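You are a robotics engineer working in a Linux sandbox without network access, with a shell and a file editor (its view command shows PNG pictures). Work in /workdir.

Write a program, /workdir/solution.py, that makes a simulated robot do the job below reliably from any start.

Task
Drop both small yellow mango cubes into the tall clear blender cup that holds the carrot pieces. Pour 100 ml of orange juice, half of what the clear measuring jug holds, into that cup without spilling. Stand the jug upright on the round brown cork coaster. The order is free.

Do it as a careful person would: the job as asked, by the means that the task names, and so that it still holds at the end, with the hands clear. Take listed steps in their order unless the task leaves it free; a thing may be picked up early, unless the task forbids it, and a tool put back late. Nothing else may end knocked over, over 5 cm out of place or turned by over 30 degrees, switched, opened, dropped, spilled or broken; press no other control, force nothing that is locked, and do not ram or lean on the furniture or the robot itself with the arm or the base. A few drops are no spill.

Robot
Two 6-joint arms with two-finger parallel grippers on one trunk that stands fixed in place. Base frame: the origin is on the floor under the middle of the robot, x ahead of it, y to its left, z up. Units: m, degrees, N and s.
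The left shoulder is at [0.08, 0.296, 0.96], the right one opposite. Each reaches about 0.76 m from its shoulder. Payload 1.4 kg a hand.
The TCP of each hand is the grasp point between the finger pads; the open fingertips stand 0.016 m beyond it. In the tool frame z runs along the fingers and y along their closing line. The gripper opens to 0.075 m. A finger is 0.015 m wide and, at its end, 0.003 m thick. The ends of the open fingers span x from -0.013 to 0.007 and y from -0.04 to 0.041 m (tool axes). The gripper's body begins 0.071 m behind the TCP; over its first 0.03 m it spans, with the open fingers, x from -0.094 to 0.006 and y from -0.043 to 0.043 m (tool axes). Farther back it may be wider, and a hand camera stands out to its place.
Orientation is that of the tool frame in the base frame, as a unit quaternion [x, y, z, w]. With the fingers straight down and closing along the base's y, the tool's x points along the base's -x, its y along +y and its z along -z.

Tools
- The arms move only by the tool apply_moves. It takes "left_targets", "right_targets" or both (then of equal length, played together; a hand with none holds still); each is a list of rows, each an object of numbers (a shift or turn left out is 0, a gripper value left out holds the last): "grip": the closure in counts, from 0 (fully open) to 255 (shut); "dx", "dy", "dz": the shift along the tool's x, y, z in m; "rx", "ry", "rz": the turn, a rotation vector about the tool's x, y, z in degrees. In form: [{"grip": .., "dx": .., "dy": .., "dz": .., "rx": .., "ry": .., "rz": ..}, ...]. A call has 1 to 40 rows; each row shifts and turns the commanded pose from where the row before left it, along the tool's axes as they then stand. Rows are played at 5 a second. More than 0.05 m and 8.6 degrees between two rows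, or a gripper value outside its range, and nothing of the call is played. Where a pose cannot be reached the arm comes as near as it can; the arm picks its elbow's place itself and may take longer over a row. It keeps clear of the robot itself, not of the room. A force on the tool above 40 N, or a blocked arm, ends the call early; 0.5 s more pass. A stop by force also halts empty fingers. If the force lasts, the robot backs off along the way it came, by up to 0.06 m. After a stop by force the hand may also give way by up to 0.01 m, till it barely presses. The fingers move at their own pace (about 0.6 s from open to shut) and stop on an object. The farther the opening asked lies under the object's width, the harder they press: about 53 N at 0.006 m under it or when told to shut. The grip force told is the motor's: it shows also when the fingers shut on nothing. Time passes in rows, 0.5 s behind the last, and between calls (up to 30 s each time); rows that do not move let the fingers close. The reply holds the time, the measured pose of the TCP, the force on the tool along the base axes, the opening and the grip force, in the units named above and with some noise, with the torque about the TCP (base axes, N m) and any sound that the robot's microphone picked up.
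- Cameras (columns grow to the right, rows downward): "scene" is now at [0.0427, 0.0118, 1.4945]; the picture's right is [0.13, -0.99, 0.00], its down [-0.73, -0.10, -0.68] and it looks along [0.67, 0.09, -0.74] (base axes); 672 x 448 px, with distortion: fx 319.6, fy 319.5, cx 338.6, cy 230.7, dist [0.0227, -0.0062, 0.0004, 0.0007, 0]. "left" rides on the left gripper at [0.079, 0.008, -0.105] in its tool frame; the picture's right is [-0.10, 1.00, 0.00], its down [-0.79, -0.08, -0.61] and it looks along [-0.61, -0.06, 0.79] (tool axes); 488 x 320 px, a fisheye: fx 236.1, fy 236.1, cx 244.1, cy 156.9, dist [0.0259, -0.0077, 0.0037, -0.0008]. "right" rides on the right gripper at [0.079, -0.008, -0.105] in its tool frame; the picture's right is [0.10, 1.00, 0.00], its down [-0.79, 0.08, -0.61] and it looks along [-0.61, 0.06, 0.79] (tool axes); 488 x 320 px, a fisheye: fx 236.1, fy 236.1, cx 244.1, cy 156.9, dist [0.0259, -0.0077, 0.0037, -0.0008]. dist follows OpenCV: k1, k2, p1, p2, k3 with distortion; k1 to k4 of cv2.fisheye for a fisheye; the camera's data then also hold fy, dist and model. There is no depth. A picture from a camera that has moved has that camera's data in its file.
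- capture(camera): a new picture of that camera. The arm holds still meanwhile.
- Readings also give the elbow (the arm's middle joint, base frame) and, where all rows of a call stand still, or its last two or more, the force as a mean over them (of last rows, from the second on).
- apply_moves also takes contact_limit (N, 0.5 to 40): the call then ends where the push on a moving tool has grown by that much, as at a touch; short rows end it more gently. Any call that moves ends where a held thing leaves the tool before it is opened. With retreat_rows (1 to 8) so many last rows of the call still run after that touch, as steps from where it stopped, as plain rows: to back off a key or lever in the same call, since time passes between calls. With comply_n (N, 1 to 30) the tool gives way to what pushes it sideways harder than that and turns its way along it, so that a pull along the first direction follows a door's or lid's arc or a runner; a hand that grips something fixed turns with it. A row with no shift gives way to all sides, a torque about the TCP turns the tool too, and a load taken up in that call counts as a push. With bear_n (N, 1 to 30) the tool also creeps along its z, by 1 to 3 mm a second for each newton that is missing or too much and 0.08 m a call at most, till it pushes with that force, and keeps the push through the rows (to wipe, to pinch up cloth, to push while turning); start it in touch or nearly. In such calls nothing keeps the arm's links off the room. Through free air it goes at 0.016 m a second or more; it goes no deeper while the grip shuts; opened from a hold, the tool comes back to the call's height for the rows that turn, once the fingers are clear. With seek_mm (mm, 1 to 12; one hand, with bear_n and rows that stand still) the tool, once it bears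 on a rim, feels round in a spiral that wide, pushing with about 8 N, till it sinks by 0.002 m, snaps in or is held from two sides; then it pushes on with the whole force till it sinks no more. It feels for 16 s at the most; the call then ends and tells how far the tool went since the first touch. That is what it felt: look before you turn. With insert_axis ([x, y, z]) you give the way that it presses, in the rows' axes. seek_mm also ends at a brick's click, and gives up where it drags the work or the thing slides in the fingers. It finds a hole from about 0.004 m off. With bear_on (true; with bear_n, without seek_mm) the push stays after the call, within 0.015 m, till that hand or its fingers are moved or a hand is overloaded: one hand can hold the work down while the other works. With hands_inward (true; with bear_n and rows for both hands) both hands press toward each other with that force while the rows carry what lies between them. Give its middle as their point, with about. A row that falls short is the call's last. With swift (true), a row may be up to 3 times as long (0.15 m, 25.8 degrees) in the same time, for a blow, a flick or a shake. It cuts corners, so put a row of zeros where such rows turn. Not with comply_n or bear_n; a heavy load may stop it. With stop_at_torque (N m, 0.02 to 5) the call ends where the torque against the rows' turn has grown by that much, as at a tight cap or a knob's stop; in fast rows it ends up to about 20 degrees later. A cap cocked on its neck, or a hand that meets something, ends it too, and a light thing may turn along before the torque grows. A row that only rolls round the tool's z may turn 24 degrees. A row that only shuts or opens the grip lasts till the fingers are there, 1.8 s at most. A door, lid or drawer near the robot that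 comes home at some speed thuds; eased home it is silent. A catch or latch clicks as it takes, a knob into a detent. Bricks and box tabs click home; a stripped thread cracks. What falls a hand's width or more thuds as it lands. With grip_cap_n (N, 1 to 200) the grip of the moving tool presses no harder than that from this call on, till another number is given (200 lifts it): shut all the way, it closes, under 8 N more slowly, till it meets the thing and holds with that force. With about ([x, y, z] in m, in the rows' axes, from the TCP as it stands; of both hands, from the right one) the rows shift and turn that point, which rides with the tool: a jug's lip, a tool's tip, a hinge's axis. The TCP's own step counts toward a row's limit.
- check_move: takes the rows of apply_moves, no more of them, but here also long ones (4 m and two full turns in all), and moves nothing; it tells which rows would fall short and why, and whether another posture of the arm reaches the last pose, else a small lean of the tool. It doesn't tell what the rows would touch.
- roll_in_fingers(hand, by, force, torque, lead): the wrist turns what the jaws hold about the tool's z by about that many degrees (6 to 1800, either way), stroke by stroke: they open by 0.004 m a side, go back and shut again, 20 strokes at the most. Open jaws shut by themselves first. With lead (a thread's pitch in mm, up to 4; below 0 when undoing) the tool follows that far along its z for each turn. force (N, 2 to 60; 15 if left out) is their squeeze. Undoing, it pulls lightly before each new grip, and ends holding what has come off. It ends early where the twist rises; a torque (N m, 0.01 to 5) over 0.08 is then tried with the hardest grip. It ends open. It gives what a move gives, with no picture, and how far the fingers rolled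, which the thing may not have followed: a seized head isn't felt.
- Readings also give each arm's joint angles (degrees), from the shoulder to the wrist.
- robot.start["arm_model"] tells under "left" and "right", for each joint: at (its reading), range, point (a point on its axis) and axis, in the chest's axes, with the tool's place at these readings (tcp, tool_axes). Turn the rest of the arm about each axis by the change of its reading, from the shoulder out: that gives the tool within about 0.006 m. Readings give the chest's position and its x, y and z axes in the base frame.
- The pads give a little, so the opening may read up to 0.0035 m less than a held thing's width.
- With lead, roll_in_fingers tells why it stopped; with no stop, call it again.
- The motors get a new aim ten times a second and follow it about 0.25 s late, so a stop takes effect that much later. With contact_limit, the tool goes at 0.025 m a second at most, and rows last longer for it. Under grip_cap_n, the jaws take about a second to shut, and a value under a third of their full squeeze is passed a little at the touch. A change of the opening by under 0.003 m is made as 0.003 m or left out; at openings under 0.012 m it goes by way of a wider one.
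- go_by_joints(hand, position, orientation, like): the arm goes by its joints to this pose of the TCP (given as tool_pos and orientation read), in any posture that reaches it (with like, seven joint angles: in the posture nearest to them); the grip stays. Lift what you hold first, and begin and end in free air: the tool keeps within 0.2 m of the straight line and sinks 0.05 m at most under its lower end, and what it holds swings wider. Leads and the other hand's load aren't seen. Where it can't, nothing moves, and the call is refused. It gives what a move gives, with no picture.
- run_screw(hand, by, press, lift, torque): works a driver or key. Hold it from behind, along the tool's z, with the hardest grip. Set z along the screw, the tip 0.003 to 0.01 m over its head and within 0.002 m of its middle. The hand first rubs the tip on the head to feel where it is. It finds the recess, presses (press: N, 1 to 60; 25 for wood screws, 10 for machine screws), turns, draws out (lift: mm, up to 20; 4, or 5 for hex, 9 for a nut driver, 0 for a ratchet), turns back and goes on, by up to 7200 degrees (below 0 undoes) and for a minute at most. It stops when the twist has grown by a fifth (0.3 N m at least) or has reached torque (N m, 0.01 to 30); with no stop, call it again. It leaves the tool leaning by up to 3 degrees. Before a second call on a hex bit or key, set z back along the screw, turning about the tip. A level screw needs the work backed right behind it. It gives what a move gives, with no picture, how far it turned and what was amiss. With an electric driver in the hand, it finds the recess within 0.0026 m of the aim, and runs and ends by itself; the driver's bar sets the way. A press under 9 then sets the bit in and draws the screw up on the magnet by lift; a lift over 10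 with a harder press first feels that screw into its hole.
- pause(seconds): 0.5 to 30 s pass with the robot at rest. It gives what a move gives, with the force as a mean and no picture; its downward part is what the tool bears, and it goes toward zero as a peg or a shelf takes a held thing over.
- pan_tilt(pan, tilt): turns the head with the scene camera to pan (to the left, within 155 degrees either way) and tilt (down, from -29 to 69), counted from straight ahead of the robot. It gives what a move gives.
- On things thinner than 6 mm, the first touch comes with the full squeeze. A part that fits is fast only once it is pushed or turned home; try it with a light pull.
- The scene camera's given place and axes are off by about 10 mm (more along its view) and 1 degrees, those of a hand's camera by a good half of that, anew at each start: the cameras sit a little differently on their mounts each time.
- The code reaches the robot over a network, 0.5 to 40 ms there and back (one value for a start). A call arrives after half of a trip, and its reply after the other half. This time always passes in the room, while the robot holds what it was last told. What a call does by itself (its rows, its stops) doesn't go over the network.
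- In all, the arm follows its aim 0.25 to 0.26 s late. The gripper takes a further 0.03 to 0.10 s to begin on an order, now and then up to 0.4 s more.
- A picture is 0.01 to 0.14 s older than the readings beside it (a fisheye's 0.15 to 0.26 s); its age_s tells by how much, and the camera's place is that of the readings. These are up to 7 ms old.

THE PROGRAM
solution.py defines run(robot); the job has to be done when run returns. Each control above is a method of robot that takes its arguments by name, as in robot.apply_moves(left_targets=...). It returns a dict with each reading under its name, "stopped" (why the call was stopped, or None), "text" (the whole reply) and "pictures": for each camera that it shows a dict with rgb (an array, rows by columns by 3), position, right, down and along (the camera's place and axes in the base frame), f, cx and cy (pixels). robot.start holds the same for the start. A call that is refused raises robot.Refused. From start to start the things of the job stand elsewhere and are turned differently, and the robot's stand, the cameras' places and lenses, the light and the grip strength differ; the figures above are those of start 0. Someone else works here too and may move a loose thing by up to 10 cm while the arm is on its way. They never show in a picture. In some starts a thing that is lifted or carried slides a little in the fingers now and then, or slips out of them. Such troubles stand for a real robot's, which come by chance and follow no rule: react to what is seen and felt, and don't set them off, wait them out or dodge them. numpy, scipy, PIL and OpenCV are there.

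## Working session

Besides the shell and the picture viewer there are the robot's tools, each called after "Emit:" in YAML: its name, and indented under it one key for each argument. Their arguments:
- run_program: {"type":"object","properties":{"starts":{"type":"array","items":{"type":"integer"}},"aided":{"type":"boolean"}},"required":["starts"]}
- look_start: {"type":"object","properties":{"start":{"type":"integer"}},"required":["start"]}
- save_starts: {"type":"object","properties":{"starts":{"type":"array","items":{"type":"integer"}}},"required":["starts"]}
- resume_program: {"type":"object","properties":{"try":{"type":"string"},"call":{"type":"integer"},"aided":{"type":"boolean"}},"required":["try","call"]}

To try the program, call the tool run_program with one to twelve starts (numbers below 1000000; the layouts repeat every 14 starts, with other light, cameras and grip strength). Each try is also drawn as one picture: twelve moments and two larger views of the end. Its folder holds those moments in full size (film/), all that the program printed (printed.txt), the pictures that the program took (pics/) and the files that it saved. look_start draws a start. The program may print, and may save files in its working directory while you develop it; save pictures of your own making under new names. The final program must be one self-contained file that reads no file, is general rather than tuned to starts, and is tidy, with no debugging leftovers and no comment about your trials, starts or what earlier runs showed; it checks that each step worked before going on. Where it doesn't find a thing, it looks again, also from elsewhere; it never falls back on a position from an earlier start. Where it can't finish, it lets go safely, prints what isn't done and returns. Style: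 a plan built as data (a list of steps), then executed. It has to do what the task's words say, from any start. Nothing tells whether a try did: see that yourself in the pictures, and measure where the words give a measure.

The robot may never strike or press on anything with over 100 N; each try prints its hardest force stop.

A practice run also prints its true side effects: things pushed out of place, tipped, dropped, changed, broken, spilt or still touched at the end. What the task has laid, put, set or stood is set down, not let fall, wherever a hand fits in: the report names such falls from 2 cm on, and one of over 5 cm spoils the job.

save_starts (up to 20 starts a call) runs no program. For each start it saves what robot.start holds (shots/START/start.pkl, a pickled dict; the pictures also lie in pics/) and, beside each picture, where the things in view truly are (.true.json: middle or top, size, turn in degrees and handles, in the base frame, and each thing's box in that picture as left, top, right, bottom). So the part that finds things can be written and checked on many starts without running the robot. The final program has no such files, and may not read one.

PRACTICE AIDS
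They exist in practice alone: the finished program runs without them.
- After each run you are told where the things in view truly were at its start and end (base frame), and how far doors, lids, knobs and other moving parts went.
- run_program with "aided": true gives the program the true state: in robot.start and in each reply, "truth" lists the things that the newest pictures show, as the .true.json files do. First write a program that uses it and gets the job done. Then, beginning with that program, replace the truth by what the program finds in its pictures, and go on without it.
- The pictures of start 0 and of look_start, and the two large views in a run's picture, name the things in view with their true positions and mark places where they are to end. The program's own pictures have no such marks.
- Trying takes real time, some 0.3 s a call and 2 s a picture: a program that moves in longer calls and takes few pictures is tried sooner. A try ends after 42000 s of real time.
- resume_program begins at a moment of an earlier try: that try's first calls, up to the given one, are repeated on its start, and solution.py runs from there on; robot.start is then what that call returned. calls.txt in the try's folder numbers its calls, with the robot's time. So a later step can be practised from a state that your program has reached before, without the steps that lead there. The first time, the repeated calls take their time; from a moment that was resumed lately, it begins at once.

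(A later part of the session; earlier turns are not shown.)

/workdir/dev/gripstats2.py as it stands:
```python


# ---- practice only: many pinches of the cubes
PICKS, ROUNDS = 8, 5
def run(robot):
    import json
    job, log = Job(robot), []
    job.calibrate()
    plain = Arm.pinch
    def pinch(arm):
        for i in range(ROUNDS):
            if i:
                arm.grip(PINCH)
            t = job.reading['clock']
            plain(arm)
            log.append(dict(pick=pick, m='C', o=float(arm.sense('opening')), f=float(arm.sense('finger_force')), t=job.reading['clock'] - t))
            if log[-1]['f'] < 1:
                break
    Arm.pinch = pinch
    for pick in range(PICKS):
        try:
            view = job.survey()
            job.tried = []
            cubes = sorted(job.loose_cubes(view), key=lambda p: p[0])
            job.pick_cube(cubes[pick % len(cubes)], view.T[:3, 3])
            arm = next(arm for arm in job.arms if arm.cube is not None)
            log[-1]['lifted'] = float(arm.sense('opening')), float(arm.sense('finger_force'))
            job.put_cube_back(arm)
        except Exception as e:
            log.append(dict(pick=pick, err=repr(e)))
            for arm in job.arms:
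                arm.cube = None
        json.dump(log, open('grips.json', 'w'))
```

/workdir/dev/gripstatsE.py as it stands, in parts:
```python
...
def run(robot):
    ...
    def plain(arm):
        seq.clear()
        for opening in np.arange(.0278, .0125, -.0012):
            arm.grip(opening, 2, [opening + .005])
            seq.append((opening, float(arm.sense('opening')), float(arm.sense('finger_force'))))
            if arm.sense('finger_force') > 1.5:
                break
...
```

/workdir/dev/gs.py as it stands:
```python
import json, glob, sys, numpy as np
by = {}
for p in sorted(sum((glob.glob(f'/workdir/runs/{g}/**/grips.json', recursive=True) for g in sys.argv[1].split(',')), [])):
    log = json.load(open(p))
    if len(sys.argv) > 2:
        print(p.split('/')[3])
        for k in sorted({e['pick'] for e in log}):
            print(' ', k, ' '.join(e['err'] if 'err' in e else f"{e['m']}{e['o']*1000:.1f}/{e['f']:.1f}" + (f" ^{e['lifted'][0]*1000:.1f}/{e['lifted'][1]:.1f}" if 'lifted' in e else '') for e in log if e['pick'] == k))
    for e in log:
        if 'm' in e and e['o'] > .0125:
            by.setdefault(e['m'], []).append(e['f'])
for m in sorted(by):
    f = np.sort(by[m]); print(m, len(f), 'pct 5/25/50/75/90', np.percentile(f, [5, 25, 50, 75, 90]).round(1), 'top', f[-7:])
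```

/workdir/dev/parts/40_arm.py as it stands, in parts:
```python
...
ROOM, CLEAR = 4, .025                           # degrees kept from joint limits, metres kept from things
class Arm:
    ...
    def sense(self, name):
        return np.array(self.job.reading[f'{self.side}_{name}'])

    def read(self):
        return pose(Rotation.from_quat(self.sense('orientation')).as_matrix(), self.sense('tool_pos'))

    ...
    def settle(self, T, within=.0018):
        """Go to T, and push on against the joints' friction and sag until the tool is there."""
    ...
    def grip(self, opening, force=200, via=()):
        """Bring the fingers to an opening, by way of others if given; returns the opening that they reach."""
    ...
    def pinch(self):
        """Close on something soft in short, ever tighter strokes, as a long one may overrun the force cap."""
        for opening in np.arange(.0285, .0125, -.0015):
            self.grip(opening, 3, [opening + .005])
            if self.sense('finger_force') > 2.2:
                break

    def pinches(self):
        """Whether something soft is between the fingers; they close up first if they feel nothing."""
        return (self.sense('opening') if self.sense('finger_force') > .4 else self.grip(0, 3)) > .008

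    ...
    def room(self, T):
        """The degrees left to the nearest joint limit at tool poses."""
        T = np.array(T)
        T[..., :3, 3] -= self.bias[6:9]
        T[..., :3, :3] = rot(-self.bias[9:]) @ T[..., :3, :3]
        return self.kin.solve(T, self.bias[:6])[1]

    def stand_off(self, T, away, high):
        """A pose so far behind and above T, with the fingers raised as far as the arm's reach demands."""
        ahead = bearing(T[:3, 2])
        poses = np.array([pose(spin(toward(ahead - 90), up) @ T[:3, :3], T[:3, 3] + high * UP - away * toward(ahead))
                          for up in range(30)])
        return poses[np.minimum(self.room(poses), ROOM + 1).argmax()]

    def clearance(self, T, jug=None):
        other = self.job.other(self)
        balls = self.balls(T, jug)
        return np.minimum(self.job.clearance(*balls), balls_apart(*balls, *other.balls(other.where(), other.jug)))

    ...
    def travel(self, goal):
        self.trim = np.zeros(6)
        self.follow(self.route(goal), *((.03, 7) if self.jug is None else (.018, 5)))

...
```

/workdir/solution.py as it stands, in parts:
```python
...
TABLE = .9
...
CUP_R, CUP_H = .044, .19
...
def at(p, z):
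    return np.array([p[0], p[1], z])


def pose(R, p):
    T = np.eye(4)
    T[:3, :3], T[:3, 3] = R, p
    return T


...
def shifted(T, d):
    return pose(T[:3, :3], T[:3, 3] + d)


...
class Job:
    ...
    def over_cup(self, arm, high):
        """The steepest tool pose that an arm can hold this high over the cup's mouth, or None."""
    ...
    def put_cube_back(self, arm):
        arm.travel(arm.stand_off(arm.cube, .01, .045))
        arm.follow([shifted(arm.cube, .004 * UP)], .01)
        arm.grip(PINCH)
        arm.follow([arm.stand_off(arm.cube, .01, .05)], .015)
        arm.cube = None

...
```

Emit:
run_program:
  starts: [40,43,46,48]

```text
start 40: the program ran to its end; ended at 463 s after 252 calls; force stops 0; side effects: mango cube broken; mango cube broken; picture: runs/044_start40/film.png
truly, at the start (base frame, m): mango piece middle [0.644, -0.175, 0.933], turned 59.0 degrees; blender cup middle [0.58, 0.049, 0.995], turned -90.0 degrees; mango piece middle [0.717, -0.244, 0.932], turned 142.0 degrees; measuring jug middle [0.618, 0.231, 0.972], turned 108.0 degrees; coaster middle [0.428, 0.021, 0.903], turned 15.0 degrees; top island utensil unit drawer middle [0.602, 0.38, 0.78], slid to 0.0 (shut 0.0, open 0.475); carrot piece middle [0.571, 0.054, 0.938], turned -39.0 degrees; carrot piece middle [0.572, 0.049, 0.915], turned 5.0 degrees; carrot piece middle [0.573, 0.043, 0.961], turned -5.0 degrees; carrot piece middle [0.594, 0.053, 0.914], turned 5.0 degrees; carrot piece middle [0.598, 0.06, 0.964], turned 22.0 degrees; right island crockery cupboard door middle [0.404, -0.319, 0.511], turned to 0.0 degrees (shut 0.0, open 108.0); carrot piece middle [0.573, 0.036, 0.985], turned 64.0 degrees; carrot piece middle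 [0.592, 0.034, 0.941], turned 12.0 degrees; second island utensil unit drawer middle [0.602, 0.38, 0.636], slid to 0.0 (shut 0.0, open 0.475)
truly, at the end (base frame, m): mango piece middle [0.66, -0.152, 0.933], turned 27.0 degrees; blender cup middle [0.58, 0.049, 0.995], turned -90.0 degrees; mango piece middle [0.721, -0.246, 0.932], turned 163.0 degrees; measuring jug middle [0.618, 0.231, 0.972], turned 108.0 degrees; coaster middle [0.428, 0.021, 0.903], turned 15.0 degrees; foot end of the peeled banana middle [0.787, -0.156, 0.942], turned 103.0 degrees; banana peel middle [0.782, -0.116, 0.936], turned -90.0 degrees; lower middle banana chunk middle [0.824, -0.149, 0.94], turned 103.0 degrees; chopping board middle [0.83, -0.163, 0.911], turned -90.0 degrees; upper middle banana chunk middle [0.861, -0.14, 0.938], turned 103.0 degrees; banana tip middle [0.9, -0.129, 0.936], turned 103.0 degrees; vegetable peeler middle [0.857, -0.44, 0.943], turned -150.0 degrees; glass dish middle [0.906, -0.392, 0.934], turned -85.0 degrees; carrot piece middle [0.573, 0.036, 0.985], turned 64.0 degrees; carrot piece middle [0.573, 0.043, 0.961], turned -5.0 degrees; carrot piece middle [0.598, 0.06, 0.964], turned 22.0 degrees
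truly, parts that move: top island utensil unit drawer slides from 0 (shut) to 475 (open) mm: 0 at the start, 0 to 0 on the way, 0 at the end; right island crockery cupboard door turns from 0 (shut) to 108 (open) degrees: 0 at the start, 0 to 0 on the way, 0 at the end; second island utensil unit drawer slides from 0 (shut) to 475 (open) mm: 0 at the start, 0 to 0 on the way, 0 at the end

start 43: the program ran to its end; ended at 367 s after 204 calls; force stops 0; side effects: none; picture: runs/044_start43/film.png
truly, at the start (base frame, m): mango piece middle [0.606, -0.175, 0.933], turned 140.0 degrees; blender cup middle [0.53, -0.051, 0.995], turned -90.0 degrees; mango piece middle [0.655, -0.339, 0.932], turned 11.0 degrees; measuring jug middle [0.523, 0.139, 0.972], turned -130.0 degrees; coaster middle [0.412, -0.193, 0.903], turned 45.0 degrees; top island utensil unit drawer middle [0.552, 0.28, 0.78], slid to 0.0 (shut 0.0, open 0.475); carrot piece middle [0.521, -0.046, 0.938], turned -39.0 degrees; carrot piece middle [0.548, -0.04, 0.964], turned 22.0 degrees; carrot piece middle [0.523, -0.057, 0.961], turned -5.0 degrees; carrot piece middle [0.523, -0.064, 0.985], turned 64.0 degrees; carrot piece middle [0.522, -0.051, 0.915], turned 5.0 degrees; mango middle [0.729, 0.302, 0.926], turned -21.0 degrees; carrot piece middle [0.544, -0.047, 0.914], turned 5.0 degrees; carrot piece middle [0.542, -0.066, 0.941], turned 12.0 degrees
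truly, at the end (base frame, m): mango piece middle [0.676, -0.099, 0.907], turned -97.0 degrees; blender cup middle [0.53, -0.051, 0.995], turned -90.0 degrees; mango piece middle [0.655, -0.344, 0.932], turned 14.0 degrees; measuring jug middle [0.523, 0.139, 0.972], turned -130.0 degrees; coaster middle [0.412, -0.193, 0.903], turned 45.0 degrees; banana peel middle [0.732, -0.216, 0.936], turned -90.0 degrees; foot end of the peeled banana middle [0.738, -0.257, 0.942], turned 104.0 degrees; lower middle banana chunk middle [0.774, -0.25, 0.94], turned 104.0 degrees; chopping board middle [0.78, -0.263, 0.911], turned -90.0 degrees; upper middle banana chunk middle [0.811, -0.241, 0.938], turned 104.0 degrees; banana tip middle [0.85, -0.229, 0.936], turned 104.0 degrees; vegetable peeler middle [0.807, -0.54, 0.943], turned -150.0 degrees; glass dish middle [0.856, -0.492, 0.934], turned -85.0 degrees; carrot piece middle [0.542, -0.066, 0.941], turned 12.0 degrees; carrot peeling middle [0.872, -0.496, 0.927], turned -74.0 degrees; carrot piece middle [0.523, -0.064, 0.985], turned 64.0 degrees
truly, parts that move: top island utensil unit drawer slides from 0 (shut) to 475 (open) mm: 0 at the start, 0 to 0 on the way, 0 at the end

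start 46: the program ran to its end; ended at 404 s after 215 calls; force stops 0; side effects: mango cube broken; picture: runs/044_start46/film.png
truly, at the start (base frame, m): mango piece middle [0.615, -0.049, 0.933], turned -33.0 degrees; blender cup middle [0.53, 0.099, 0.995], turned -90.0 degrees; mango piece middle [0.685, -0.208, 0.932], turned -95.0 degrees; measuring jug middle [0.587, 0.267, 0.972], turned 89.0 degrees; coaster middle [0.453, -0.196, 0.903], turned -85.0 degrees; carrot piece middle [0.521, 0.104, 0.938], turned -39.0 degrees; carrot piece middle [0.523, 0.086, 0.985], turned 64.0 degrees; carrot piece middle [0.523, 0.093, 0.961], turned -5.0 degrees; carrot piece middle [0.548, 0.11, 0.964], turned 22.0 degrees; carrot piece middle [0.522, 0.099, 0.915], turned 5.0 degrees; carrot piece middle [0.544, 0.103, 0.914], turned 5.0 degrees; carrot piece middle [0.542, 0.084, 0.941], turned 12.0 degrees; top island utensil unit drawer middle [0.552, 0.43, 0.78], slid to 0.0 (shut 0.0, open 0.475)
truly, at the end (base frame, m): mango piece middle [0.618, -0.038, 0.933], turned 11.0 degrees; blender cup middle [0.53, 0.099, 0.995], turned -90.0 degrees; mango piece middle [0.68, -0.199, 0.932], turned -92.0 degrees; measuring jug middle [0.587, 0.267, 0.972], turned 89.0 degrees; coaster middle [0.453, -0.196, 0.903], turned -85.0 degrees; foot end of the peeled banana middle [0.738, -0.107, 0.942], turned 104.0 degrees; banana peel middle [0.732, -0.066, 0.936], turned -90.0 degrees; lower middle banana chunk middle [0.774, -0.099, 0.94], turned 104.0 degrees; chopping board middle [0.78, -0.113, 0.911], turned -90.0 degrees; upper middle banana chunk middle [0.811, -0.09, 0.938], turned 104.0 degrees; banana tip middle [0.85, -0.078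, 0.936], turned 104.0 degrees; vegetable peeler middle [0.807, -0.39, 0.943], turned -150.0 degrees; glass dish middle [0.856, -0.342, 0.934], turned -85.0 degrees; carrot piece middle [0.523, 0.086, 0.985], turned 64.0 degrees; carrot piece middle [0.523, 0.093, 0.961], turned -5.0 degrees; carrot middle [0.823, 0.085, 0.912], turned -160.0 degrees
truly, parts that move: top island utensil unit drawer slides from 0 (shut) to 475 (open) mm: 0 at the start, 0 to 0 on the way, 0 at the end

start 48: the program ran to its end; ended at 349 s after 186 calls; force stops 0; side effects: none; picture: runs/044_start48/film.png
truly, at the start (base frame, m): mango piece middle [0.612, -0.049, 0.933], turned 147.0 degrees; blender cup middle [0.53, 0.099, 0.995], turned -90.0 degrees; mango piece middle [0.684, -0.195, 0.932], turned 35.0 degrees; measuring jug middle [0.542, 0.299, 0.972], turned 62.0 degrees; coaster middle [0.416, 0.085, 0.903], turned -9.0 degrees; carrot piece middle [0.521, 0.104, 0.938], turned -39.0 degrees; carrot piece middle [0.523, 0.086, 0.985], turned 64.0 degrees; carrot piece middle [0.523, 0.093, 0.961], turned -5.0 degrees; carrot piece middle [0.548, 0.11, 0.964], turned 22.0 degrees; carrot piece middle [0.522, 0.099, 0.915], turned 5.0 degrees; carrot piece middle [0.544, 0.103, 0.914], turned 5.0 degrees; carrot piece middle [0.542, 0.084, 0.941], turned 12.0 degrees; top island utensil unit drawer middle [0.552, 0.43, 0.78], slid to 0.0 (shut 0.0, open 0.475)
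truly, at the end (base frame, m): mango piece middle [0.634, -0.036, 0.933], turned 149.0 degrees; blender cup middle [0.53, 0.099, 0.995], turned -90.0 degrees; mango piece middle [0.686, -0.173, 0.932], turned -8.0 degrees; measuring jug middle [0.542, 0.299, 0.972], turned 62.0 degrees; coaster middle [0.416, 0.085, 0.903], turned -9.0 degrees; foot end of the peeled banana middle [0.737, -0.106, 0.942], turned 103.0 degrees; banana peel middle [0.732, -0.066, 0.936], turned -90.0 degrees; lower middle banana chunk middle [0.774, -0.099, 0.94], turned 103.0 degrees; chopping board middle [0.78, -0.113, 0.911], turned -90.0 degrees; upper middle banana chunk middle [0.811, -0.09, 0.938], turned 103.0 degrees; banana tip middle [0.85, -0.079, 0.936], turned 103.0 degrees; vegetable peeler middle [0.807, -0.39, 0.943], turned -150.0 degrees; glass dish middle [0.856, -0.342, 0.934], turned -85.0 degrees; carrot peeling middle [0.872, -0.346, 0.927], turned -74.0 degrees; carrot piece middle [0.523, 0.086, 0.985], turned 64.0 degrees; carrot piece middle [0.523, 0.093, 0.961], turned -5.0 degrees
truly, parts that move: top island utensil unit drawer slides from 0 (shut) to 475 (open) mm: 0 at the start, 0 to 0 on the way, 0 at the end
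```

```bash
cd /workdir && python dev/gs.py '044_*' v; cd dev; cat parts/*.py gripstatsE.py > ../solution.py
```

```text
044_start40
  0 A18.9/4.6 A18.9/5.1 A10.8/0.0 A0.0/43.4 Trouble('the fingers did not get the mango cube')
  1 A17.5/6.5 A18.1/3.4 A18.9/4.7 A18.6/5.4 A18.6/5.2 ^18.6/5.1
  2 A19.2/7.0 A19.7/3.3 A18.6/6.1 A18.9/1.9 A18.6/3.1 Trouble('stopped in row 4 (right hand): the held thing left the tool; the commanded pose is now the measured one')
  3 A16.2/6.7 A18.9/3.5 A18.6/4.9 A18.1/3.1 A17.5/7.1 ^17.5/6.7
  4 A17.3/4.9 A17.0/3.8 A16.5/6.5 A15.9/5.7 A15.7/5.1 ^15.7/4.2
  5 A17.0/6.3 A17.0/6.4 A16.7/7.3 A17.0/6.4 A17.0/6.2 ^17.0/6.9
  6 A16.2/6.6 A16.2/5.6 A16.7/3.1 A15.9/7.1 A16.7/3.7 ^16.7/3.1
  7 A18.1/2.5 A16.5/6.3 A16.7/2.1 A15.9/6.1 A15.9/6.7 ^15.9/6.1
044_start43
  0 A16.7/4.1 A15.8/5.1 A0.6/0.0 Trouble('the fingers did not get the mango cube')
  1 A18.6/2.1 A18.0/1.8 A16.7/7.0 A18.0/2.3 A16.4/6.5 ^16.4/7.2
  2 A22.0/3.8 A22.6/2.4 A21.4/5.8 A21.4/5.4 A22.3/3.0 ^22.3/2.7
  3 A16.7/2.8 A16.4/4.8 A16.4/5.3 A17.0/2.5 A16.7/3.6 ^16.7/3.2
  4 A18.3/6.8 A22.0/2.0 A19.8/5.4 A21.4/3.5 A21.7/1.7 ^21.7/2.4
  5 A19.2/7.2 A20.1/1.9 A19.5/3.4 A20.1/6.4 A19.5/2.4 ^19.5/2.2
  6 A16.7/7.1 A16.7/4.4 A16.4/7.4 A0.0/2.1 Trouble('the fingers did not get the mango cube')
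  7 A21.4/2.7 A20.5/5.9 A20.1/7.0 A20.1/5.1 A19.2/7.8 ^19.2/7.9
044_start46
  0 A13.0/3.3 A0.4/0.0 Trouble('the fingers did not get the mango cube')
  1 A21.2/3.5 A21.2/4.0 A20.9/6.2 A19.4/6.0 A20.2/3.0 ^20.2/2.9
  2 A19.1/5.4 A19.4/3.3 A19.4/3.8 A19.1/3.9 A19.4/2.3 ^19.4/2.2
  3 A18.4/4.6 A18.7/2.2 A17.3/5.4 A16.9/5.8 A16.6/6.7 ^16.6/6.5
  4 A19.4/4.7 A15.1/5.9 A14.8/6.2 A14.8/6.4 A15.5/3.0 ^15.5/3.4
  5 A19.1/2.6 A18.7/4.1 A18.7/4.5 A18.4/4.6 A19.1/2.4 ^19.1/2.6
  6 A15.5/5.6 A16.2/3.5 A15.8/3.9 A16.2/2.2 A15.8/3.3 ^15.8/2.4
  7 A19.1/2.4 A18.0/6.4 A18.4/3.1 A18.4/4.2 A18.7/2.5 ^18.7/2.6
044_start48
  0 A0.0/2.6 Trouble('the fingers did not get the mango cube')
  1 A0.0/39.0 Trouble('the fingers did not get the mango cube')
  2 A21.2/1.8 A20.0/4.1 A20.0/4.5 A19.7/4.7 A19.7/4.2 ^19.7/4.3
  3 A21.5/3.8 A22.0/2.0 A20.9/6.0 A20.9/6.2 A20.6/6.9 ^20.6/7.0
  4 A19.4/4.0 A0.0/0.1 Trouble('the fingers did not get the mango cube')
  5 A20.9/6.6 A20.9/5.9 A20.9/6.0 A20.6/6.3 A20.6/7.0 ^20.6/6.5
  6 A22.3/3.2 A22.6/1.8 A22.3/2.9 A20.6/6.7 A22.3/3.1 ^22.3/3.2
  7 A20.9/6.2 A20.9/6.2 A20.9/6.3 A20.6/6.0 A20.9/5.0 ^20.9/5.6
A 134 pct 5/25/50/75/90 [2.  3.2 4.7 6.2 6.7] top [7.1 7.1 7.1 7.2 7.3 7.4 7.8]
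```

Emit:
run_program:
  starts: [40,43,46,48]

```text
start 40: the program ran to its end; ended at 707 s after 463 calls; force stops 0; side effects: none; picture: runs/045_start40/film.png
truly, at the start (base frame, m): mango piece middle [0.644, -0.175, 0.933], turned 59.0 degrees; blender cup middle [0.58, 0.049, 0.995], turned -90.0 degrees; mango piece middle [0.717, -0.244, 0.932], turned 142.0 degrees; measuring jug middle [0.618, 0.231, 0.972], turned 108.0 degrees; coaster middle [0.428, 0.021, 0.903], turned 15.0 degrees; top island utensil unit drawer middle [0.602, 0.38, 0.78], slid to 0.0 (shut 0.0, open 0.475); carrot piece middle [0.571, 0.054, 0.938], turned -39.0 degrees; carrot piece middle [0.572, 0.049, 0.915], turned 5.0 degrees; carrot piece middle [0.573, 0.043, 0.961], turned -5.0 degrees; carrot piece middle [0.594, 0.053, 0.914], turned 5.0 degrees; carrot piece middle [0.598, 0.06, 0.964], turned 22.0 degrees; right island crockery cupboard door middle [0.404, -0.319, 0.511], turned to 0.0 degrees (shut 0.0, open 108.0); carrot piece middle [0.573, 0.036, 0.985], turned 64.0 degrees; carrot piece middle [0.592, 0.034, 0.941], turned 12.0 degrees; second island utensil unit drawer middle [0.602, 0.38, 0.636], slid to 0.0 (shut 0.0, open 0.475)
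truly, at the end (base frame, m): mango piece middle [0.636, -0.167, 0.933], turned 55.0 degrees; blender cup middle [0.58, 0.049, 0.995], turned -90.0 degrees; mango piece middle [0.706, -0.231, 0.932], turned 156.0 degrees; measuring jug middle [0.618, 0.231, 0.972], turned 108.0 degrees; coaster middle [0.428, 0.021, 0.903], turned 15.0 degrees; foot end of the peeled banana middle [0.788, -0.156, 0.942], turned 103.0 degrees; banana peel middle [0.782, -0.116, 0.936], turned -90.0 degrees; lower middle banana chunk middle [0.824, -0.149, 0.94], turned 103.0 degrees; chopping board middle [0.83, -0.163, 0.911], turned -90.0 degrees; upper middle banana chunk middle [0.861, -0.14, 0.938], turned 103.0 degrees; banana tip middle [0.9, -0.129, 0.936], turned 103.0 degrees; vegetable peeler middle [0.857, -0.44, 0.943], turned -150.0 degrees; glass dish middle [0.906, -0.392, 0.934], turned -85.0 degrees; carrot piece middle [0.573, 0.036, 0.985], turned 64.0 degrees; carrot piece middle [0.573, 0.043, 0.961], turned -5.0 degrees; carrot piece middle [0.598, 0.06, 0.964], turned 22.0 degrees
truly, parts that move: top island utensil unit drawer slides from 0 (shut) to 475 (open) mm: 0 at the start, 0 to 0 on the way, 0 at the end; right island crockery cupboard door turns from 0 (shut) to 108 (open) degrees: 0 at the start, 0 to 0 on the way, 0 at the end; second island utensil unit drawer slides from 0 (shut) to 475 (open) mm: 0 at the start, 0 to 0 on the way, 0 at the end

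start 43: the program ran to its end; ended at 624 s after 426 calls; force stops 0; side effects: none; picture: runs/045_start43/film.png
truly, at the start (base frame, m): mango piece middle [0.606, -0.175, 0.933], turned 140.0 degrees; blender cup middle [0.53, -0.051, 0.995], turned -90.0 degrees; mango piece middle [0.655, -0.339, 0.932], turned 11.0 degrees; measuring jug middle [0.523, 0.139, 0.972], turned -130.0 degrees; coaster middle [0.412, -0.193, 0.903], turned 45.0 degrees; top island utensil unit drawer middle [0.552, 0.28, 0.78], slid to 0.0 (shut 0.0, open 0.475); carrot piece middle [0.521, -0.046, 0.938], turned -39.0 degrees; carrot piece middle [0.548, -0.04, 0.964], turned 22.0 degrees; carrot piece middle [0.523, -0.057, 0.961], turned -5.0 degrees; carrot piece middle [0.523, -0.064, 0.985], turned 64.0 degrees; carrot piece middle [0.522, -0.051, 0.915], turned 5.0 degrees; mango middle [0.729, 0.302, 0.926], turned -21.0 degrees; carrot piece middle [0.544, -0.047, 0.914], turned 5.0 degrees; carrot piece middle [0.542, -0.066, 0.941], turned 12.0 degrees
truly, at the end (base frame, m): mango piece middle [0.623, -0.163, 0.933], turned 129.0 degrees; blender cup middle [0.53, -0.051, 0.995], turned -90.0 degrees; mango piece middle [0.662, -0.352, 0.932], turned 9.0 degrees; measuring jug middle [0.523, 0.139, 0.972], turned -130.0 degrees; coaster middle [0.412, -0.193, 0.903], turned 45.0 degrees; foot end of the peeled banana middle [0.738, -0.256, 0.942], turned 103.0 degrees; banana peel middle [0.732, -0.216, 0.936], turned -90.0 degrees; lower middle banana chunk middle [0.774, -0.249, 0.94], turned 103.0 degrees; chopping board middle [0.78, -0.263, 0.911], turned -90.0 degrees; upper middle banana chunk middle [0.811, -0.24, 0.938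], turned 103.0 degrees; banana tip middle [0.85, -0.229, 0.936], turned 103.0 degrees; vegetable peeler middle [0.807, -0.54, 0.943], turned -150.0 degrees; glass dish middle [0.856, -0.492, 0.934], turned -85.0 degrees; carrot peeling middle [0.872, -0.496, 0.927], turned -74.0 degrees; carrot piece middle [0.542, -0.066, 0.941], turned 12.0 degrees; carrot piece middle [0.523, -0.064, 0.985], turned 64.0 degrees
truly, parts that move: top island utensil unit drawer slides from 0 (shut) to 475 (open) mm: 0 at the start, 0 to 0 on the way, 0 at the end

start 46: the program ran to its end; ended at 645 s after 409 calls; force stops 0; side effects: none; picture: runs/045_start46/film.png
truly, at the start (base frame, m): mango piece middle [0.615, -0.049, 0.933], turned -33.0 degrees; blender cup middle [0.53, 0.099, 0.995], turned -90.0 degrees; mango piece middle [0.685, -0.208, 0.932], turned -95.0 degrees; measuring jug middle [0.587, 0.267, 0.972], turned 89.0 degrees; coaster middle [0.453, -0.196, 0.903], turned -85.0 degrees; carrot piece middle [0.521, 0.104, 0.938], turned -39.0 degrees; carrot piece middle [0.523, 0.086, 0.985], turned 64.0 degrees; carrot piece middle [0.523, 0.093, 0.961], turned -5.0 degrees; carrot piece middle [0.548, 0.11, 0.964], turned 22.0 degrees; carrot piece middle [0.522, 0.099, 0.915], turned 5.0 degrees; carrot piece middle [0.544, 0.103, 0.914], turned 5.0 degrees; carrot piece middle [0.542, 0.084, 0.941], turned 12.0 degrees; top island utensil unit drawer middle [0.552, 0.43, 0.78], slid to 0.0 (shut 0.0, open 0.475)
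truly, at the end (base frame, m): mango piece middle [0.617, -0.048, 0.933], turned -32.0 degrees; blender cup middle [0.53, 0.099, 0.995], turned -90.0 degrees; mango piece middle [0.677, -0.203, 0.932], turned -95.0 degrees; measuring jug middle [0.587, 0.267, 0.972], turned 89.0 degrees; coaster middle [0.453, -0.196, 0.903], turned -85.0 degrees; foot end of the peeled banana middle [0.737, -0.106, 0.942], turned 103.0 degrees; banana peel middle [0.732, -0.066, 0.936], turned -90.0 degrees; lower middle banana chunk middle [0.774, -0.099, 0.94], turned 103.0 degrees; chopping board middle [0.78, -0.113, 0.911], turned -90.0 degrees; upper middle banana chunk middle [0.811, -0.09, 0.938], turned 103.0 degrees; banana tip middle [0.85, -0.079, 0.936], turned 103.0 degrees; vegetable peeler middle [0.807, -0.39, 0.943], turned -150.0 degrees; glass dish middle [0.856, -0.342, 0.934], turned -85.0 degrees; carrot piece middle [0.523, 0.086, 0.985], turned 64.0 degrees; carrot piece middle [0.523, 0.093, 0.961], turned -5.0 degrees; carrot middle [0.823, 0.085, 0.912], turned -160.0 degrees
truly, parts that move: top island utensil unit drawer slides from 0 (shut) to 475 (open) mm: 0 at the start, 0 to 0 on the way, 0 at the end

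start 48: the program ran to its end; ended at 548 s after 357 calls; force stops 0; side effects: none; picture: runs/045_start48/film.png
truly, at the start (base frame, m): mango piece middle [0.612, -0.049, 0.933], turned 147.0 degrees; blender cup middle [0.53, 0.099, 0.995], turned -90.0 degrees; mango piece middle [0.684, -0.195, 0.932], turned 35.0 degrees; measuring jug middle [0.542, 0.299, 0.972], turned 62.0 degrees; coaster middle [0.416, 0.085, 0.903], turned -9.0 degrees; carrot piece middle [0.521, 0.104, 0.938], turned -39.0 degrees; carrot piece middle [0.523, 0.086, 0.985], turned 64.0 degrees; carrot piece middle [0.523, 0.093, 0.961], turned -5.0 degrees; carrot piece middle [0.548, 0.11, 0.964], turned 22.0 degrees; carrot piece middle [0.522, 0.099, 0.915], turned 5.0 degrees; carrot piece middle [0.544, 0.103, 0.914], turned 5.0 degrees; carrot piece middle [0.542, 0.084, 0.941], turned 12.0 degrees; top island utensil unit drawer middle [0.552, 0.43, 0.78], slid to 0.0 (shut 0.0, open 0.475)
truly, at the end (base frame, m): mango piece middle [0.613, -0.057, 0.933], turned 150.0 degrees; blender cup middle [0.53, 0.099, 0.995], turned -90.0 degrees; mango piece middle [0.686, -0.198, 0.932], turned 25.0 degrees; measuring jug middle [0.542, 0.299, 0.972], turned 62.0 degrees; coaster middle [0.416, 0.085, 0.903], turned -9.0 degrees; foot end of the peeled banana middle [0.737, -0.102, 0.942], turned 101.0 degrees; banana peel middle [0.732, -0.065, 0.936], turned -91.0 degrees; lower middle banana chunk middle [0.774, -0.097, 0.94], turned 101.0 degrees; chopping board middle [0.78, -0.113, 0.911], turned -90.0 degrees; upper middle banana chunk middle [0.811, -0.089, 0.938], turned 101.0 degrees; banana tip middle [0.85, -0.079, 0.936], turned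 101.0 degrees; vegetable peeler middle [0.807, -0.39, 0.943], turned -150.0 degrees; glass dish middle [0.856, -0.342, 0.934], turned -85.0 degrees; carrot piece middle [0.542, 0.084, 0.941], turned 12.0 degrees; carrot piece middle [0.523, 0.086, 0.985], turned 64.0 degrees; carrot middle [0.823, 0.085, 0.912], turned -160.0 degrees
truly, parts that move: top island utensil unit drawer slides from 0 (shut) to 475 (open) mm: 0 at the start, 0 to 0 on the way, 0 at the end
```

```bash
cd /workdir && cp dev/old/solution_final_a.py solution.py && python dev/gs.py '045_*' v
```

```text
045_start40
  0 E18.6/4.0 E18.1/5.1 E18.6/2.0 E17.5/7.4 E18.6/1.9 ^18.9/1.8
  1 E21.3/3.1 E21.3/3.1 E20.8/4.6 E21.6/3.6 E21.1/2.8 ^21.1/2.6
  2 E19.4/6.4 E20.0/1.8 E20.0/1.6 E19.7/2.8 E19.7/1.9 ^19.7/2.0
  3 E21.3/1.7 E20.8/2.4 E22.1/1.6 E20.8/3.2 E20.3/2.0 ^20.3/2.2
  4 E13.0/0.1 Trouble('the fingers did not get the mango cube')
  5 E18.6/3.6 E17.5/1.8 E18.9/2.0 E16.7/4.7 E17.5/1.9 ^17.5/2.0
  6 E20.0/1.6 E12.2/0.0 Trouble('the fingers did not get the mango cube')
  7 E18.6/4.3 E19.2/2.0 E17.5/3.7 E19.4/2.9 E18.9/2.5 ^18.9/1.8
045_start43
  0 E18.9/4.5 E19.5/2.2 E18.3/8.7 E18.6/4.3 E19.2/3.1 ^19.2/2.9
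  1 E20.1/1.6 E19.8/1.8 E18.0/2.7 E18.6/1.9 E17.7/4.2 ^17.7/4.5
  2 E22.3/2.5 E20.1/3.0 E20.1/3.3 E20.1/2.3 E20.1/2.4 ^20.1/2.8
  3 E21.7/2.8 E22.0/2.2 E21.1/4.5 E21.1/4.1 E21.4/4.4 ^21.4/4.1
  4 E19.8/3.7 E21.4/3.2 E16.1/2.2 E12.1/0.1 Trouble('the fingers did not get the mango cube')
  5 E20.8/2.9 E21.4/1.6 E21.1/3.1 E21.4/1.9 E20.8/2.6 ^20.8/2.3
  6 E22.3/2.8 E22.6/1.8 E22.3/2.2 E22.0/2.3 E22.3/1.8 ^22.3/2.1
  7 E22.0/2.4 E22.6/1.6 E22.0/1.8 E21.4/5.3 E22.3/1.7 ^22.6/1.5
045_start46
  0 E21.6/2.4 E20.9/4.1 E22.3/2.0 E22.7/1.6 E21.6/4.3 ^21.6/4.3
  1 E20.9/1.6 E19.8/3.9 E19.4/5.9 E19.8/5.1 E20.5/2.7 ^20.5/2.9
  2 E19.4/3.1 E19.4/2.9 E19.1/3.4 E19.4/2.1 E20.2/2.2 ^20.2/1.6
  3 E19.1/2.0 E19.4/1.8 E19.1/2.7 E18.7/3.7 E19.1/2.2 ^19.1/1.6
  4 E13.0/0.1 Trouble('the fingers did not get the mango cube')
  5 E21.2/1.8 E20.5/5.8 E20.9/3.3 E20.5/4.0 E21.2/2.5 ^21.2/2.2
  6 E22.3/1.7 E21.2/4.0 E19.4/5.8 E20.5/2.5 E20.9/1.9 ^20.9/1.8
  7 E20.9/2.3 E20.5/2.5 E20.9/2.1 E20.9/2.1 E19.4/5.3 ^19.4/5.6
045_start48
  0 E21.5/5.8 E22.3/3.5 E21.7/3.5 E22.3/2.4 E22.6/1.9 ^22.6/1.5
  1 E12.2/0.0 Trouble('the fingers did not get the mango cube')
  2 E22.6/2.0 E22.6/2.0 E21.7/5.5 E22.0/4.3 E22.0/4.5 ^22.0/4.1
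  3 E21.2/4.2 E21.5/4.4 E21.5/4.1 E22.0/2.4 E22.3/1.6 Trouble('the fingers did not get the mango cube')
  4 E22.9/1.6 E22.6/1.7 E22.6/1.9 E22.9/1.6 E22.9/1.7 ^22.9/2.4
  5 E22.0/1.7 E22.3/1.8 E22.0/1.7 E21.5/3.1 E21.5/3.7 ^21.5/4.4
  6 E22.0/3.9 E22.0/4.2 E22.6/2.0 E22.9/1.6 E22.9/1.6 ^22.9/1.8
  7 E21.2/4.9 E21.5/4.1 E21.7/2.5 E21.7/2.5 E21.7/2.4 ^21.7/3.7
E 141 pct 5/25/50/75/90 [1.6 1.9 2.5 3.9 4.6] top [5.8 5.8 5.8 5.9 6.4 7.4 8.7]
```

```bash
cd /workdir/dev && python - <<'EOF'
def sub(path, a, b):
    s = open(path).read(); assert s.count(a) == 1, (path, a, s.count(a)); open(path, 'w').write(s.replace(a, b))
sub('parts/40_arm.py', '''        for opening in np.arange(.0285, .0125, -.0015):
            self.grip(opening, 3, [opening + .005])
            if self.sense('finger_force') > 2.2:
''', '''        for opening in np.arange(.0278, .0125, -.0012):
            self.grip(opening, 2, [opening + .005])
            if self.sense('finger_force') > 1.5:
''')
sub('parts/40_arm.py', "else self.grip(0, 3)) > .008", "else self.grip(0, 2)) > .008")
s = open('gripstats2.py').read()
s = s.replace("PICKS, ROUNDS = 8, 5", "PICKS, ROUNDS = 6, 1").replace("m='C'", "m='E'")
s = s.replace("""            job.put_cube_back(arm)
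""", """            above = job.over_cup(arm, .055)
            beside = shifted(above, [-.06, .09 * np.sign(arm.cube[1, 3] - job.cup[1]), 0])
            if arm.room(beside) > ROOM and arm.clearance(beside) > CLEAR:
                arm.travel(beside)
            arm.travel(above)
            arm.settle(pose(above[:3, :3], at(job.cup, TABLE + CUP_H + .027)), .004)
            log.append(dict(pick=pick, m='over', o=float(arm.sense('opening')), f=float(arm.sense('finger_force'))))
            arm.travel(arm.stand_off(arm.cube, .01, .045))
            log.append(dict(pick=pick, m='back', o=float(arm.sense('opening')), f=float(arm.sense('finger_force'))))
            job.put_cube_back(arm)
""")
open('carrystats.py', 'w').write(s)
EOF
cat parts/*.py carrystats.py > ../solution.py && python -c "import ast;ast.parse(open('../solution.py').read())"
```

```text
(no output)
```

Emit:
run_program:
  starts: [37,38,39,41,44,49]

```text
start 37: the program ran to its end; ended at 310 s after 186 calls; force stops 0; side effects: none; picture: runs/046_start37/film.png
truly, at the start (base frame, m): mango piece middle [0.623, -0.106, 0.933], turned -149.0 degrees; blender cup middle [0.53, -0.001, 0.995], turned -90.0 degrees; mango piece middle [0.63, -0.307, 0.932], turned 130.0 degrees; measuring jug middle [0.554, 0.173, 0.972], turned 39.0 degrees; coaster middle [0.407, -0.174, 0.903], turned -161.0 degrees; top island utensil unit drawer middle [0.552, 0.33, 0.78], slid to 0.0 (shut 0.0, open 0.475); carrot piece middle [0.521, 0.004, 0.938], turned -39.0 degrees; carrot piece middle [0.548, 0.01, 0.964], turned 22.0 degrees; carrot piece middle [0.523, -0.007, 0.961], turned -5.0 degrees; carrot piece middle [0.523, -0.014, 0.985], turned 64.0 degrees; carrot piece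 middle [0.522, -0.001, 0.915], turned 5.0 degrees; carrot piece middle [0.544, 0.003, 0.914], turned 5.0 degrees; carrot piece middle [0.542, -0.016, 0.941], turned 12.0 degrees; mango middle [0.729, 0.352, 0.926], turned -21.0 degrees
truly, at the end (base frame, m): mango piece middle [0.624, -0.11, 0.933], turned -155.0 degrees; blender cup middle [0.53, -0.001, 0.995], turned -90.0 degrees; mango piece middle [0.628, -0.292, 0.932], turned 131.0 degrees; measuring jug middle [0.554, 0.173, 0.972], turned 39.0 degrees; coaster middle [0.407, -0.174, 0.903], turned -161.0 degrees; banana peel middle [0.732, -0.166, 0.936], turned -90.0 degrees; foot end of the peeled banana middle [0.738, -0.208, 0.942], turned 104.0 degrees; lower middle banana chunk middle [0.774, -0.2, 0.94], turned 104.0 degrees; chopping board middle [0.78, -0.213, 0.911], turned -90.0 degrees; upper middle banana chunk middle [0.811, -0.191, 0.938], turned 104.0 degrees; banana tip middle [0.849, -0.178, 0.936], turned 104.0 degrees; vegetable peeler middle [0.807, -0.49, 0.943], turned -150.0 degrees; carrot piece middle [0.523, -0.014, 0.985], turned 64.0 degrees; glass dish middle [0.856, -0.442, 0.934], turned -85.0 degrees; carrot piece middle [0.523, -0.007, 0.961], turned -5.0 degrees; carrot piece middle [0.548, 0.01, 0.964], turned 22.0 degrees
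truly, parts that move: top island utensil unit drawer slides from 0 (shut) to 475 (open) mm: 0 at the start, 0 to 0 on the way, 0 at the end

start 38: the program ran to its end; ended at 284 s after 170 calls; force stops 0; side effects: none; picture: runs/046_start38/film.png
truly, at the start (base frame, m): mango piece middle [0.609, -0.257, 0.933], turned 88.0 degrees; blender cup middle [0.53, -0.001, 0.995], turned -90.0 degrees; mango piece middle [0.648, -0.314, 0.932], turned -28.0 degrees; measuring jug middle [0.463, 0.274, 0.972], turned -126.0 degrees; coaster middle [0.46, -0.232, 0.903], turned 105.0 degrees; top island utensil unit drawer middle [0.552, 0.33, 0.78], slid to 0.0 (shut 0.0, open 0.475); carrot piece middle [0.521, 0.004, 0.938], turned -39.0 degrees; carrot piece middle [0.548, 0.01, 0.964], turned 22.0 degrees; carrot piece middle [0.523, -0.007, 0.961], turned -5.0 degrees; carrot piece middle [0.523, -0.014, 0.985], turned 64.0 degrees; carrot piece middle [0.522, -0.001, 0.915], turned 5.0 degrees; carrot piece middle [0.544, 0.003, 0.914], turned 5.0 degrees; carrot piece middle [0.542, -0.016, 0.941], turned 12.0 degrees; mango middle [0.729, 0.352, 0.926], turned -21.0 degrees
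truly, at the end (base frame, m): mango piece middle [0.604, -0.246, 0.933], turned 91.0 degrees; blender cup middle [0.53, -0.001, 0.995], turned -90.0 degrees; mango piece middle [0.648, -0.313, 0.932], turned -25.0 degrees; measuring jug middle [0.463, 0.274, 0.972], turned -126.0 degrees; coaster middle [0.46, -0.232, 0.903], turned 105.0 degrees; foot end of the peeled banana middle [0.738, -0.208, 0.942], turned 104.0 degrees; banana peel middle [0.732, -0.166, 0.936], turned -90.0 degrees; lower middle banana chunk middle [0.774, -0.2, 0.94], turned 104.0 degrees; chopping board middle [0.78, -0.213, 0.911], turned -90.0 degrees; upper middle banana chunk middle [0.811, -0.191, 0.938], turned 104.0 degrees; vegetable peeler middle [0.807, -0.49, 0.943], turned -150.0 degrees; banana tip middle [0.849, -0.178, 0.936], turned 104.0 degrees; glass dish middle [0.856, -0.442, 0.934], turned -85.0 degrees; carrot piece middle [0.523, -0.014, 0.985], turned 64.0 degrees; carrot piece middle [0.523, -0.007, 0.961], turned -5.0 degrees; carrot piece middle [0.548, 0.01, 0.964], turned 22.0 degrees
truly, parts that move: top island utensil unit drawer slides from 0 (shut) to 475 (open) mm: 0 at the start, 0 to 0 on the way, 0 at the end

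start 39: the program ran to its end; ended at 292 s after 180 calls; force stops 0; side effects: none; picture: runs/046_start39/film.png
truly, at the start (base frame, m): mango piece middle [0.594, -0.187, 0.933], turned 10.0 degrees; blender cup middle [0.53, -0.001, 0.995], turned -90.0 degrees; mango piece middle [0.657, -0.282, 0.932], turned -167.0 degrees; measuring jug middle [0.418, 0.196, 0.972], turned 142.0 degrees; coaster middle [0.499, -0.257, 0.903], turned 80.0 degrees; top island utensil unit drawer middle [0.552, 0.33, 0.78], slid to 0.0 (shut 0.0, open 0.475); carrot piece middle [0.521, 0.004, 0.938], turned -39.0 degrees; carrot piece middle [0.548, 0.01, 0.964], turned 22.0 degrees; carrot piece middle [0.523, -0.007, 0.961], turned -5.0 degrees; carrot piece middle [0.523, -0.014, 0.985], turned 64.0 degrees; carrot piece middle [0.522, -0.001, 0.915], turned 5.0 degrees; carrot piece middle [0.544, 0.003, 0.914], turned 5.0 degrees; carrot piece middle [0.542, -0.016, 0.941], turned 12.0 degrees; mango middle [0.729, 0.352, 0.926], turned -21.0 degrees
truly, at the end (base frame, m): mango piece middle [0.582, -0.178, 0.933], turned 12.0 degrees; blender cup middle [0.53, -0.001, 0.995], turned -90.0 degrees; mango piece middle [0.652, -0.289, 0.932], turned -167.0 degrees; measuring jug middle [0.418, 0.196, 0.972], turned 142.0 degrees; coaster middle [0.499, -0.257, 0.903], turned 80.0 degrees; foot end of the peeled banana middle [0.738, -0.208, 0.942], turned 104.0 degrees; banana peel middle [0.732, -0.166, 0.936], turned -90.0 degrees; lower middle banana chunk middle [0.774, -0.2, 0.94], turned 104.0 degrees; chopping board middle [0.78, -0.213, 0.911], turned -90.0 degrees; upper middle banana chunk middle [0.811, -0.191, 0.938],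 turned 104.0 degrees; banana tip middle [0.849, -0.178, 0.936], turned 104.0 degrees; vegetable peeler middle [0.807, -0.49, 0.943], turned -150.0 degrees; glass dish middle [0.856, -0.442, 0.934], turned -85.0 degrees; carrot piece middle [0.542, -0.016, 0.941], turned 12.0 degrees; carrot piece middle [0.523, -0.014, 0.985], turned 64.0 degrees; carrot peeling middle [0.872, -0.446, 0.927], turned -74.0 degrees
truly, parts that move: top island utensil unit drawer slides from 0 (shut) to 475 (open) mm: 0 at the start, 0 to 0 on the way, 0 at the end; peeler swivel turns from -30 (shut) to 30 (open) degrees: 18.7 at the start, 18.7 to 18.7 on the way, 18.7 at the end

start 41: the program ran to its end; ended at 296 s after 175 calls; force stops 0; side effects: none; picture: runs/046_start41/film.png
truly, at the start (base frame, m): mango piece middle [0.673, -0.261, 0.933], turned -83.0 degrees; blender cup middle [0.58, -0.001, 0.995], turned -90.0 degrees; mango piece middle [0.734, -0.292, 0.932], turned 176.0 degrees; measuring jug middle [0.562, 0.225, 0.972], turned 79.0 degrees; coaster middle [0.521, -0.199, 0.903], turned -78.0 degrees; top island utensil unit drawer middle [0.602, 0.33, 0.78], slid to 0.0 (shut 0.0, open 0.475); second island utensil unit drawer middle [0.602, 0.33, 0.636], slid to 0.0 (shut 0.0, open 0.475); right island crockery cupboard door middle [0.404, -0.369, 0.511], turned to 0.0 degrees (shut 0.0, open 108.0); carrot piece middle [0.571, 0.004, 0.938], turned -39.0 degrees; carrot piece middle [0.572, -0.001, 0.915], turned 5.0 degrees; carrot piece middle [0.573, -0.007, 0.961], turned -5.0 degrees; carrot piece middle [0.573, -0.014, 0.985], turned 64.0 degrees; carrot piece middle [0.592, -0.016, 0.941], turned 12.0 degrees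; carrot piece middle [0.594, 0.003, 0.914], turned 5.0 degrees; carrot piece middle [0.598, 0.01, 0.964], turned 22.0 degrees
truly, at the end (base frame, m): mango piece middle [0.677, -0.247, 0.933], turned -84.0 degrees; blender cup middle [0.58, -0.001, 0.995], turned -90.0 degrees; mango piece middle [0.723, -0.274, 0.932], turned 174.0 degrees; measuring jug middle [0.562, 0.225, 0.972], turned 79.0 degrees; coaster middle [0.521, -0.199, 0.903], turned -78.0 degrees; foot end of the peeled banana middle [0.788, -0.207, 0.942], turned 104.0 degrees; banana peel middle [0.782, -0.166, 0.936], turned -90.0 degrees; lower middle banana chunk middle [0.824, -0.2, 0.94], turned 104.0 degrees; chopping board middle [0.83, -0.213, 0.911], turned -90.0 degrees; upper middle banana chunk middle [0.861, -0.191, 0.938], turned 104.0 degrees; banana tip middle [0.899, -0.178, 0.936], turned 104.0 degrees; vegetable peeler middle [0.857, -0.49, 0.943], turned -150.0 degrees; glass dish middle [0.906, -0.442, 0.934], turned -85.0 degrees; carrot piece middle [0.573, -0.014, 0.985], turned 64.0 degrees; carrot piece middle [0.573, -0.007, 0.961], turned -5.0 degrees; carrot piece middle [0.598, 0.01, 0.964], turned 22.0 degrees
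truly, parts that move: top island utensil unit drawer slides from 0 (shut) to 475 (open) mm: 0 at the start, 0 to 0 on the way, 0 at the end; second island utensil unit drawer slides from 0 (shut) to 475 (open) mm: 0 at the start, 0 to 0 on the way, 0 at the end; right island crockery cupboard door turns from 0 (shut) to 108 (open) degrees: 0 at the start, 0 to 0 on the way, 0 at the end

start 44: the program ran to its end; ended at 308 s after 185 calls; force stops 0; side effects: none; picture: runs/046_start44/film.png
truly, at the start (base frame, m): mango piece middle [0.603, -0.109, 0.933], turned 162.0 degrees; blender cup middle [0.53, -0.001, 0.995], turned -90.0 degrees; mango piece middle [0.652, -0.312, 0.932], turned 12.0 degrees; measuring jug middle [0.511, 0.273, 0.972], turned 75.0 degrees; coaster middle [0.355, -0.218, 0.903], turned 92.0 degrees; top island utensil unit drawer middle [0.552, 0.33, 0.78], slid to 0.0 (shut 0.0, open 0.475); carrot piece middle [0.521, 0.004, 0.938], turned -39.0 degrees; carrot piece middle [0.548, 0.01, 0.964], turned 22.0 degrees; carrot piece middle [0.523, -0.007, 0.961], turned -5.0 degrees; carrot piece middle [0.523, -0.014, 0.985], turned 64.0 degrees; carrot piece middle [0.522, -0.001, 0.915], turned 5.0 degrees; carrot piece middle [0.544, 0.003, 0.914], turned 5.0 degrees; carrot piece middle [0.542, -0.016, 0.941], turned 12.0 degrees; mango middle [0.729, 0.352, 0.926], turned -21.0 degrees
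truly, at the end (base frame, m): mango piece middle [0.603, -0.11, 0.933], turned 160.0 degrees; blender cup middle [0.53, -0.001, 0.995], turned -90.0 degrees; mango piece middle [0.654, -0.314, 0.932], turned 14.0 degrees; measuring jug middle [0.511, 0.273, 0.972], turned 75.0 degrees; coaster middle [0.355, -0.218, 0.903], turned 92.0 degrees; foot end of the peeled banana middle [0.738, -0.208, 0.942], turned 104.0 degrees; banana peel middle [0.732, -0.166, 0.936], turned -90.0 degrees; lower middle banana chunk middle [0.774, -0.2, 0.94], turned 104.0 degrees; chopping board middle [0.78, -0.213, 0.911], turned -90.0 degrees; upper middle banana chunk middle [0.811, -0.191, 0.938], turned 104.0 degrees; vegetable peeler middle [0.807, -0.49, 0.943], turned -150.0 degrees; banana tip middle [0.849, -0.178, 0.936], turned 104.0 degrees; glass dish middle [0.856, -0.442, 0.934], turned -85.0 degrees; carrot peeling middle [0.872, -0.446, 0.927], turned -74.0 degrees; carrot piece middle [0.542, -0.016, 0.941], turned 12.0 degrees; carrot piece middle [0.523, -0.014, 0.985], turned 64.0 degrees
truly, parts that move: top island utensil unit drawer slides from 0 (shut) to 475 (open) mm: 0 at the start, 0 to 0 on the way, 0 at the end

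start 49: the program ran to its end; ended at 209 s after 116 calls; force stops 0; side effects: none; picture: runs/046_start49/film.png
truly, at the start (base frame, m): mango piece middle [0.623, 0.08, 0.933], turned 131.0 degrees; blender cup middle [0.53, 0.199, 0.995], turned -90.0 degrees; mango piece middle [0.665, -0.081, 0.932], turned 164.0 degrees; measuring jug middle [0.574, 0.391, 0.972], turned -7.0 degrees; coaster middle [0.406, 0.144, 0.903], turned 118.0 degrees; carrot piece middle [0.523, 0.186, 0.985], turned 64.0 degrees; carrot piece middle [0.523, 0.193, 0.961], turned -5.0 degrees; carrot piece middle [0.521, 0.204, 0.938], turned -39.0 degrees; carrot piece middle [0.522, 0.199, 0.915], turned 5.0 degrees; carrot piece middle [0.548, 0.21, 0.964], turned 22.0 degrees; carrot piece middle [0.542, 0.184, 0.941], turned 12.0 degrees; carrot piece middle [0.544, 0.203, 0.914], turned 5.0 degrees; top island storage unit drawer middle [0.552, -0.57, 0.78], slid to 0.0 (shut 0.0, open 0.475); top island utensil unit drawer middle [0.552, 0.53, 0.78], slid to 0.0 (shut 0.0, open 0.475)
truly, at the end (base frame, m): mango piece middle [0.623, 0.08, 0.933], turned 131.0 degrees; blender cup middle [0.53, 0.199, 0.995], turned -90.0 degrees; mango piece middle [0.655, -0.081, 0.932], turned 171.0 degrees; measuring jug middle [0.574, 0.391, 0.972], turned -7.0 degrees; coaster middle [0.406, 0.144, 0.903], turned 118.0 degrees; banana peel middle [0.732, 0.034, 0.936], turned -90.0 degrees; foot end of the peeled banana middle [0.738, -0.008, 0.942], turned 104.0 degrees; lower middle banana chunk middle [0.774, 0.0, 0.94], turned 104.0 degrees; chopping board middle [0.78, -0.013, 0.911], turned -90.0 degrees; upper middle banana chunk middle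 [0.811, 0.009, 0.938], turned 104.0 degrees; banana tip middle [0.849, 0.022, 0.936], turned 104.0 degrees; vegetable peeler middle [0.807, -0.29, 0.943], turned -150.0 degrees; glass dish middle [0.856, -0.242, 0.934], turned -85.0 degrees; carrot piece middle [0.542, 0.184, 0.941], turned 12.0 degrees; carrot piece middle [0.523, 0.186, 0.985], turned 64.0 degrees; carrot peeling middle [0.872, -0.246, 0.927], turned -74.0 degrees
truly, parts that move: top island storage unit drawer slides from 0 (shut) to 475 (open) mm: 0 at the start, 0 to 0 on the way, 0 at the end; top island utensil unit drawer slides from 0 (shut) to 475 (open) mm: 0 at the start, 0 to 0 on the way, 0 at the end
```

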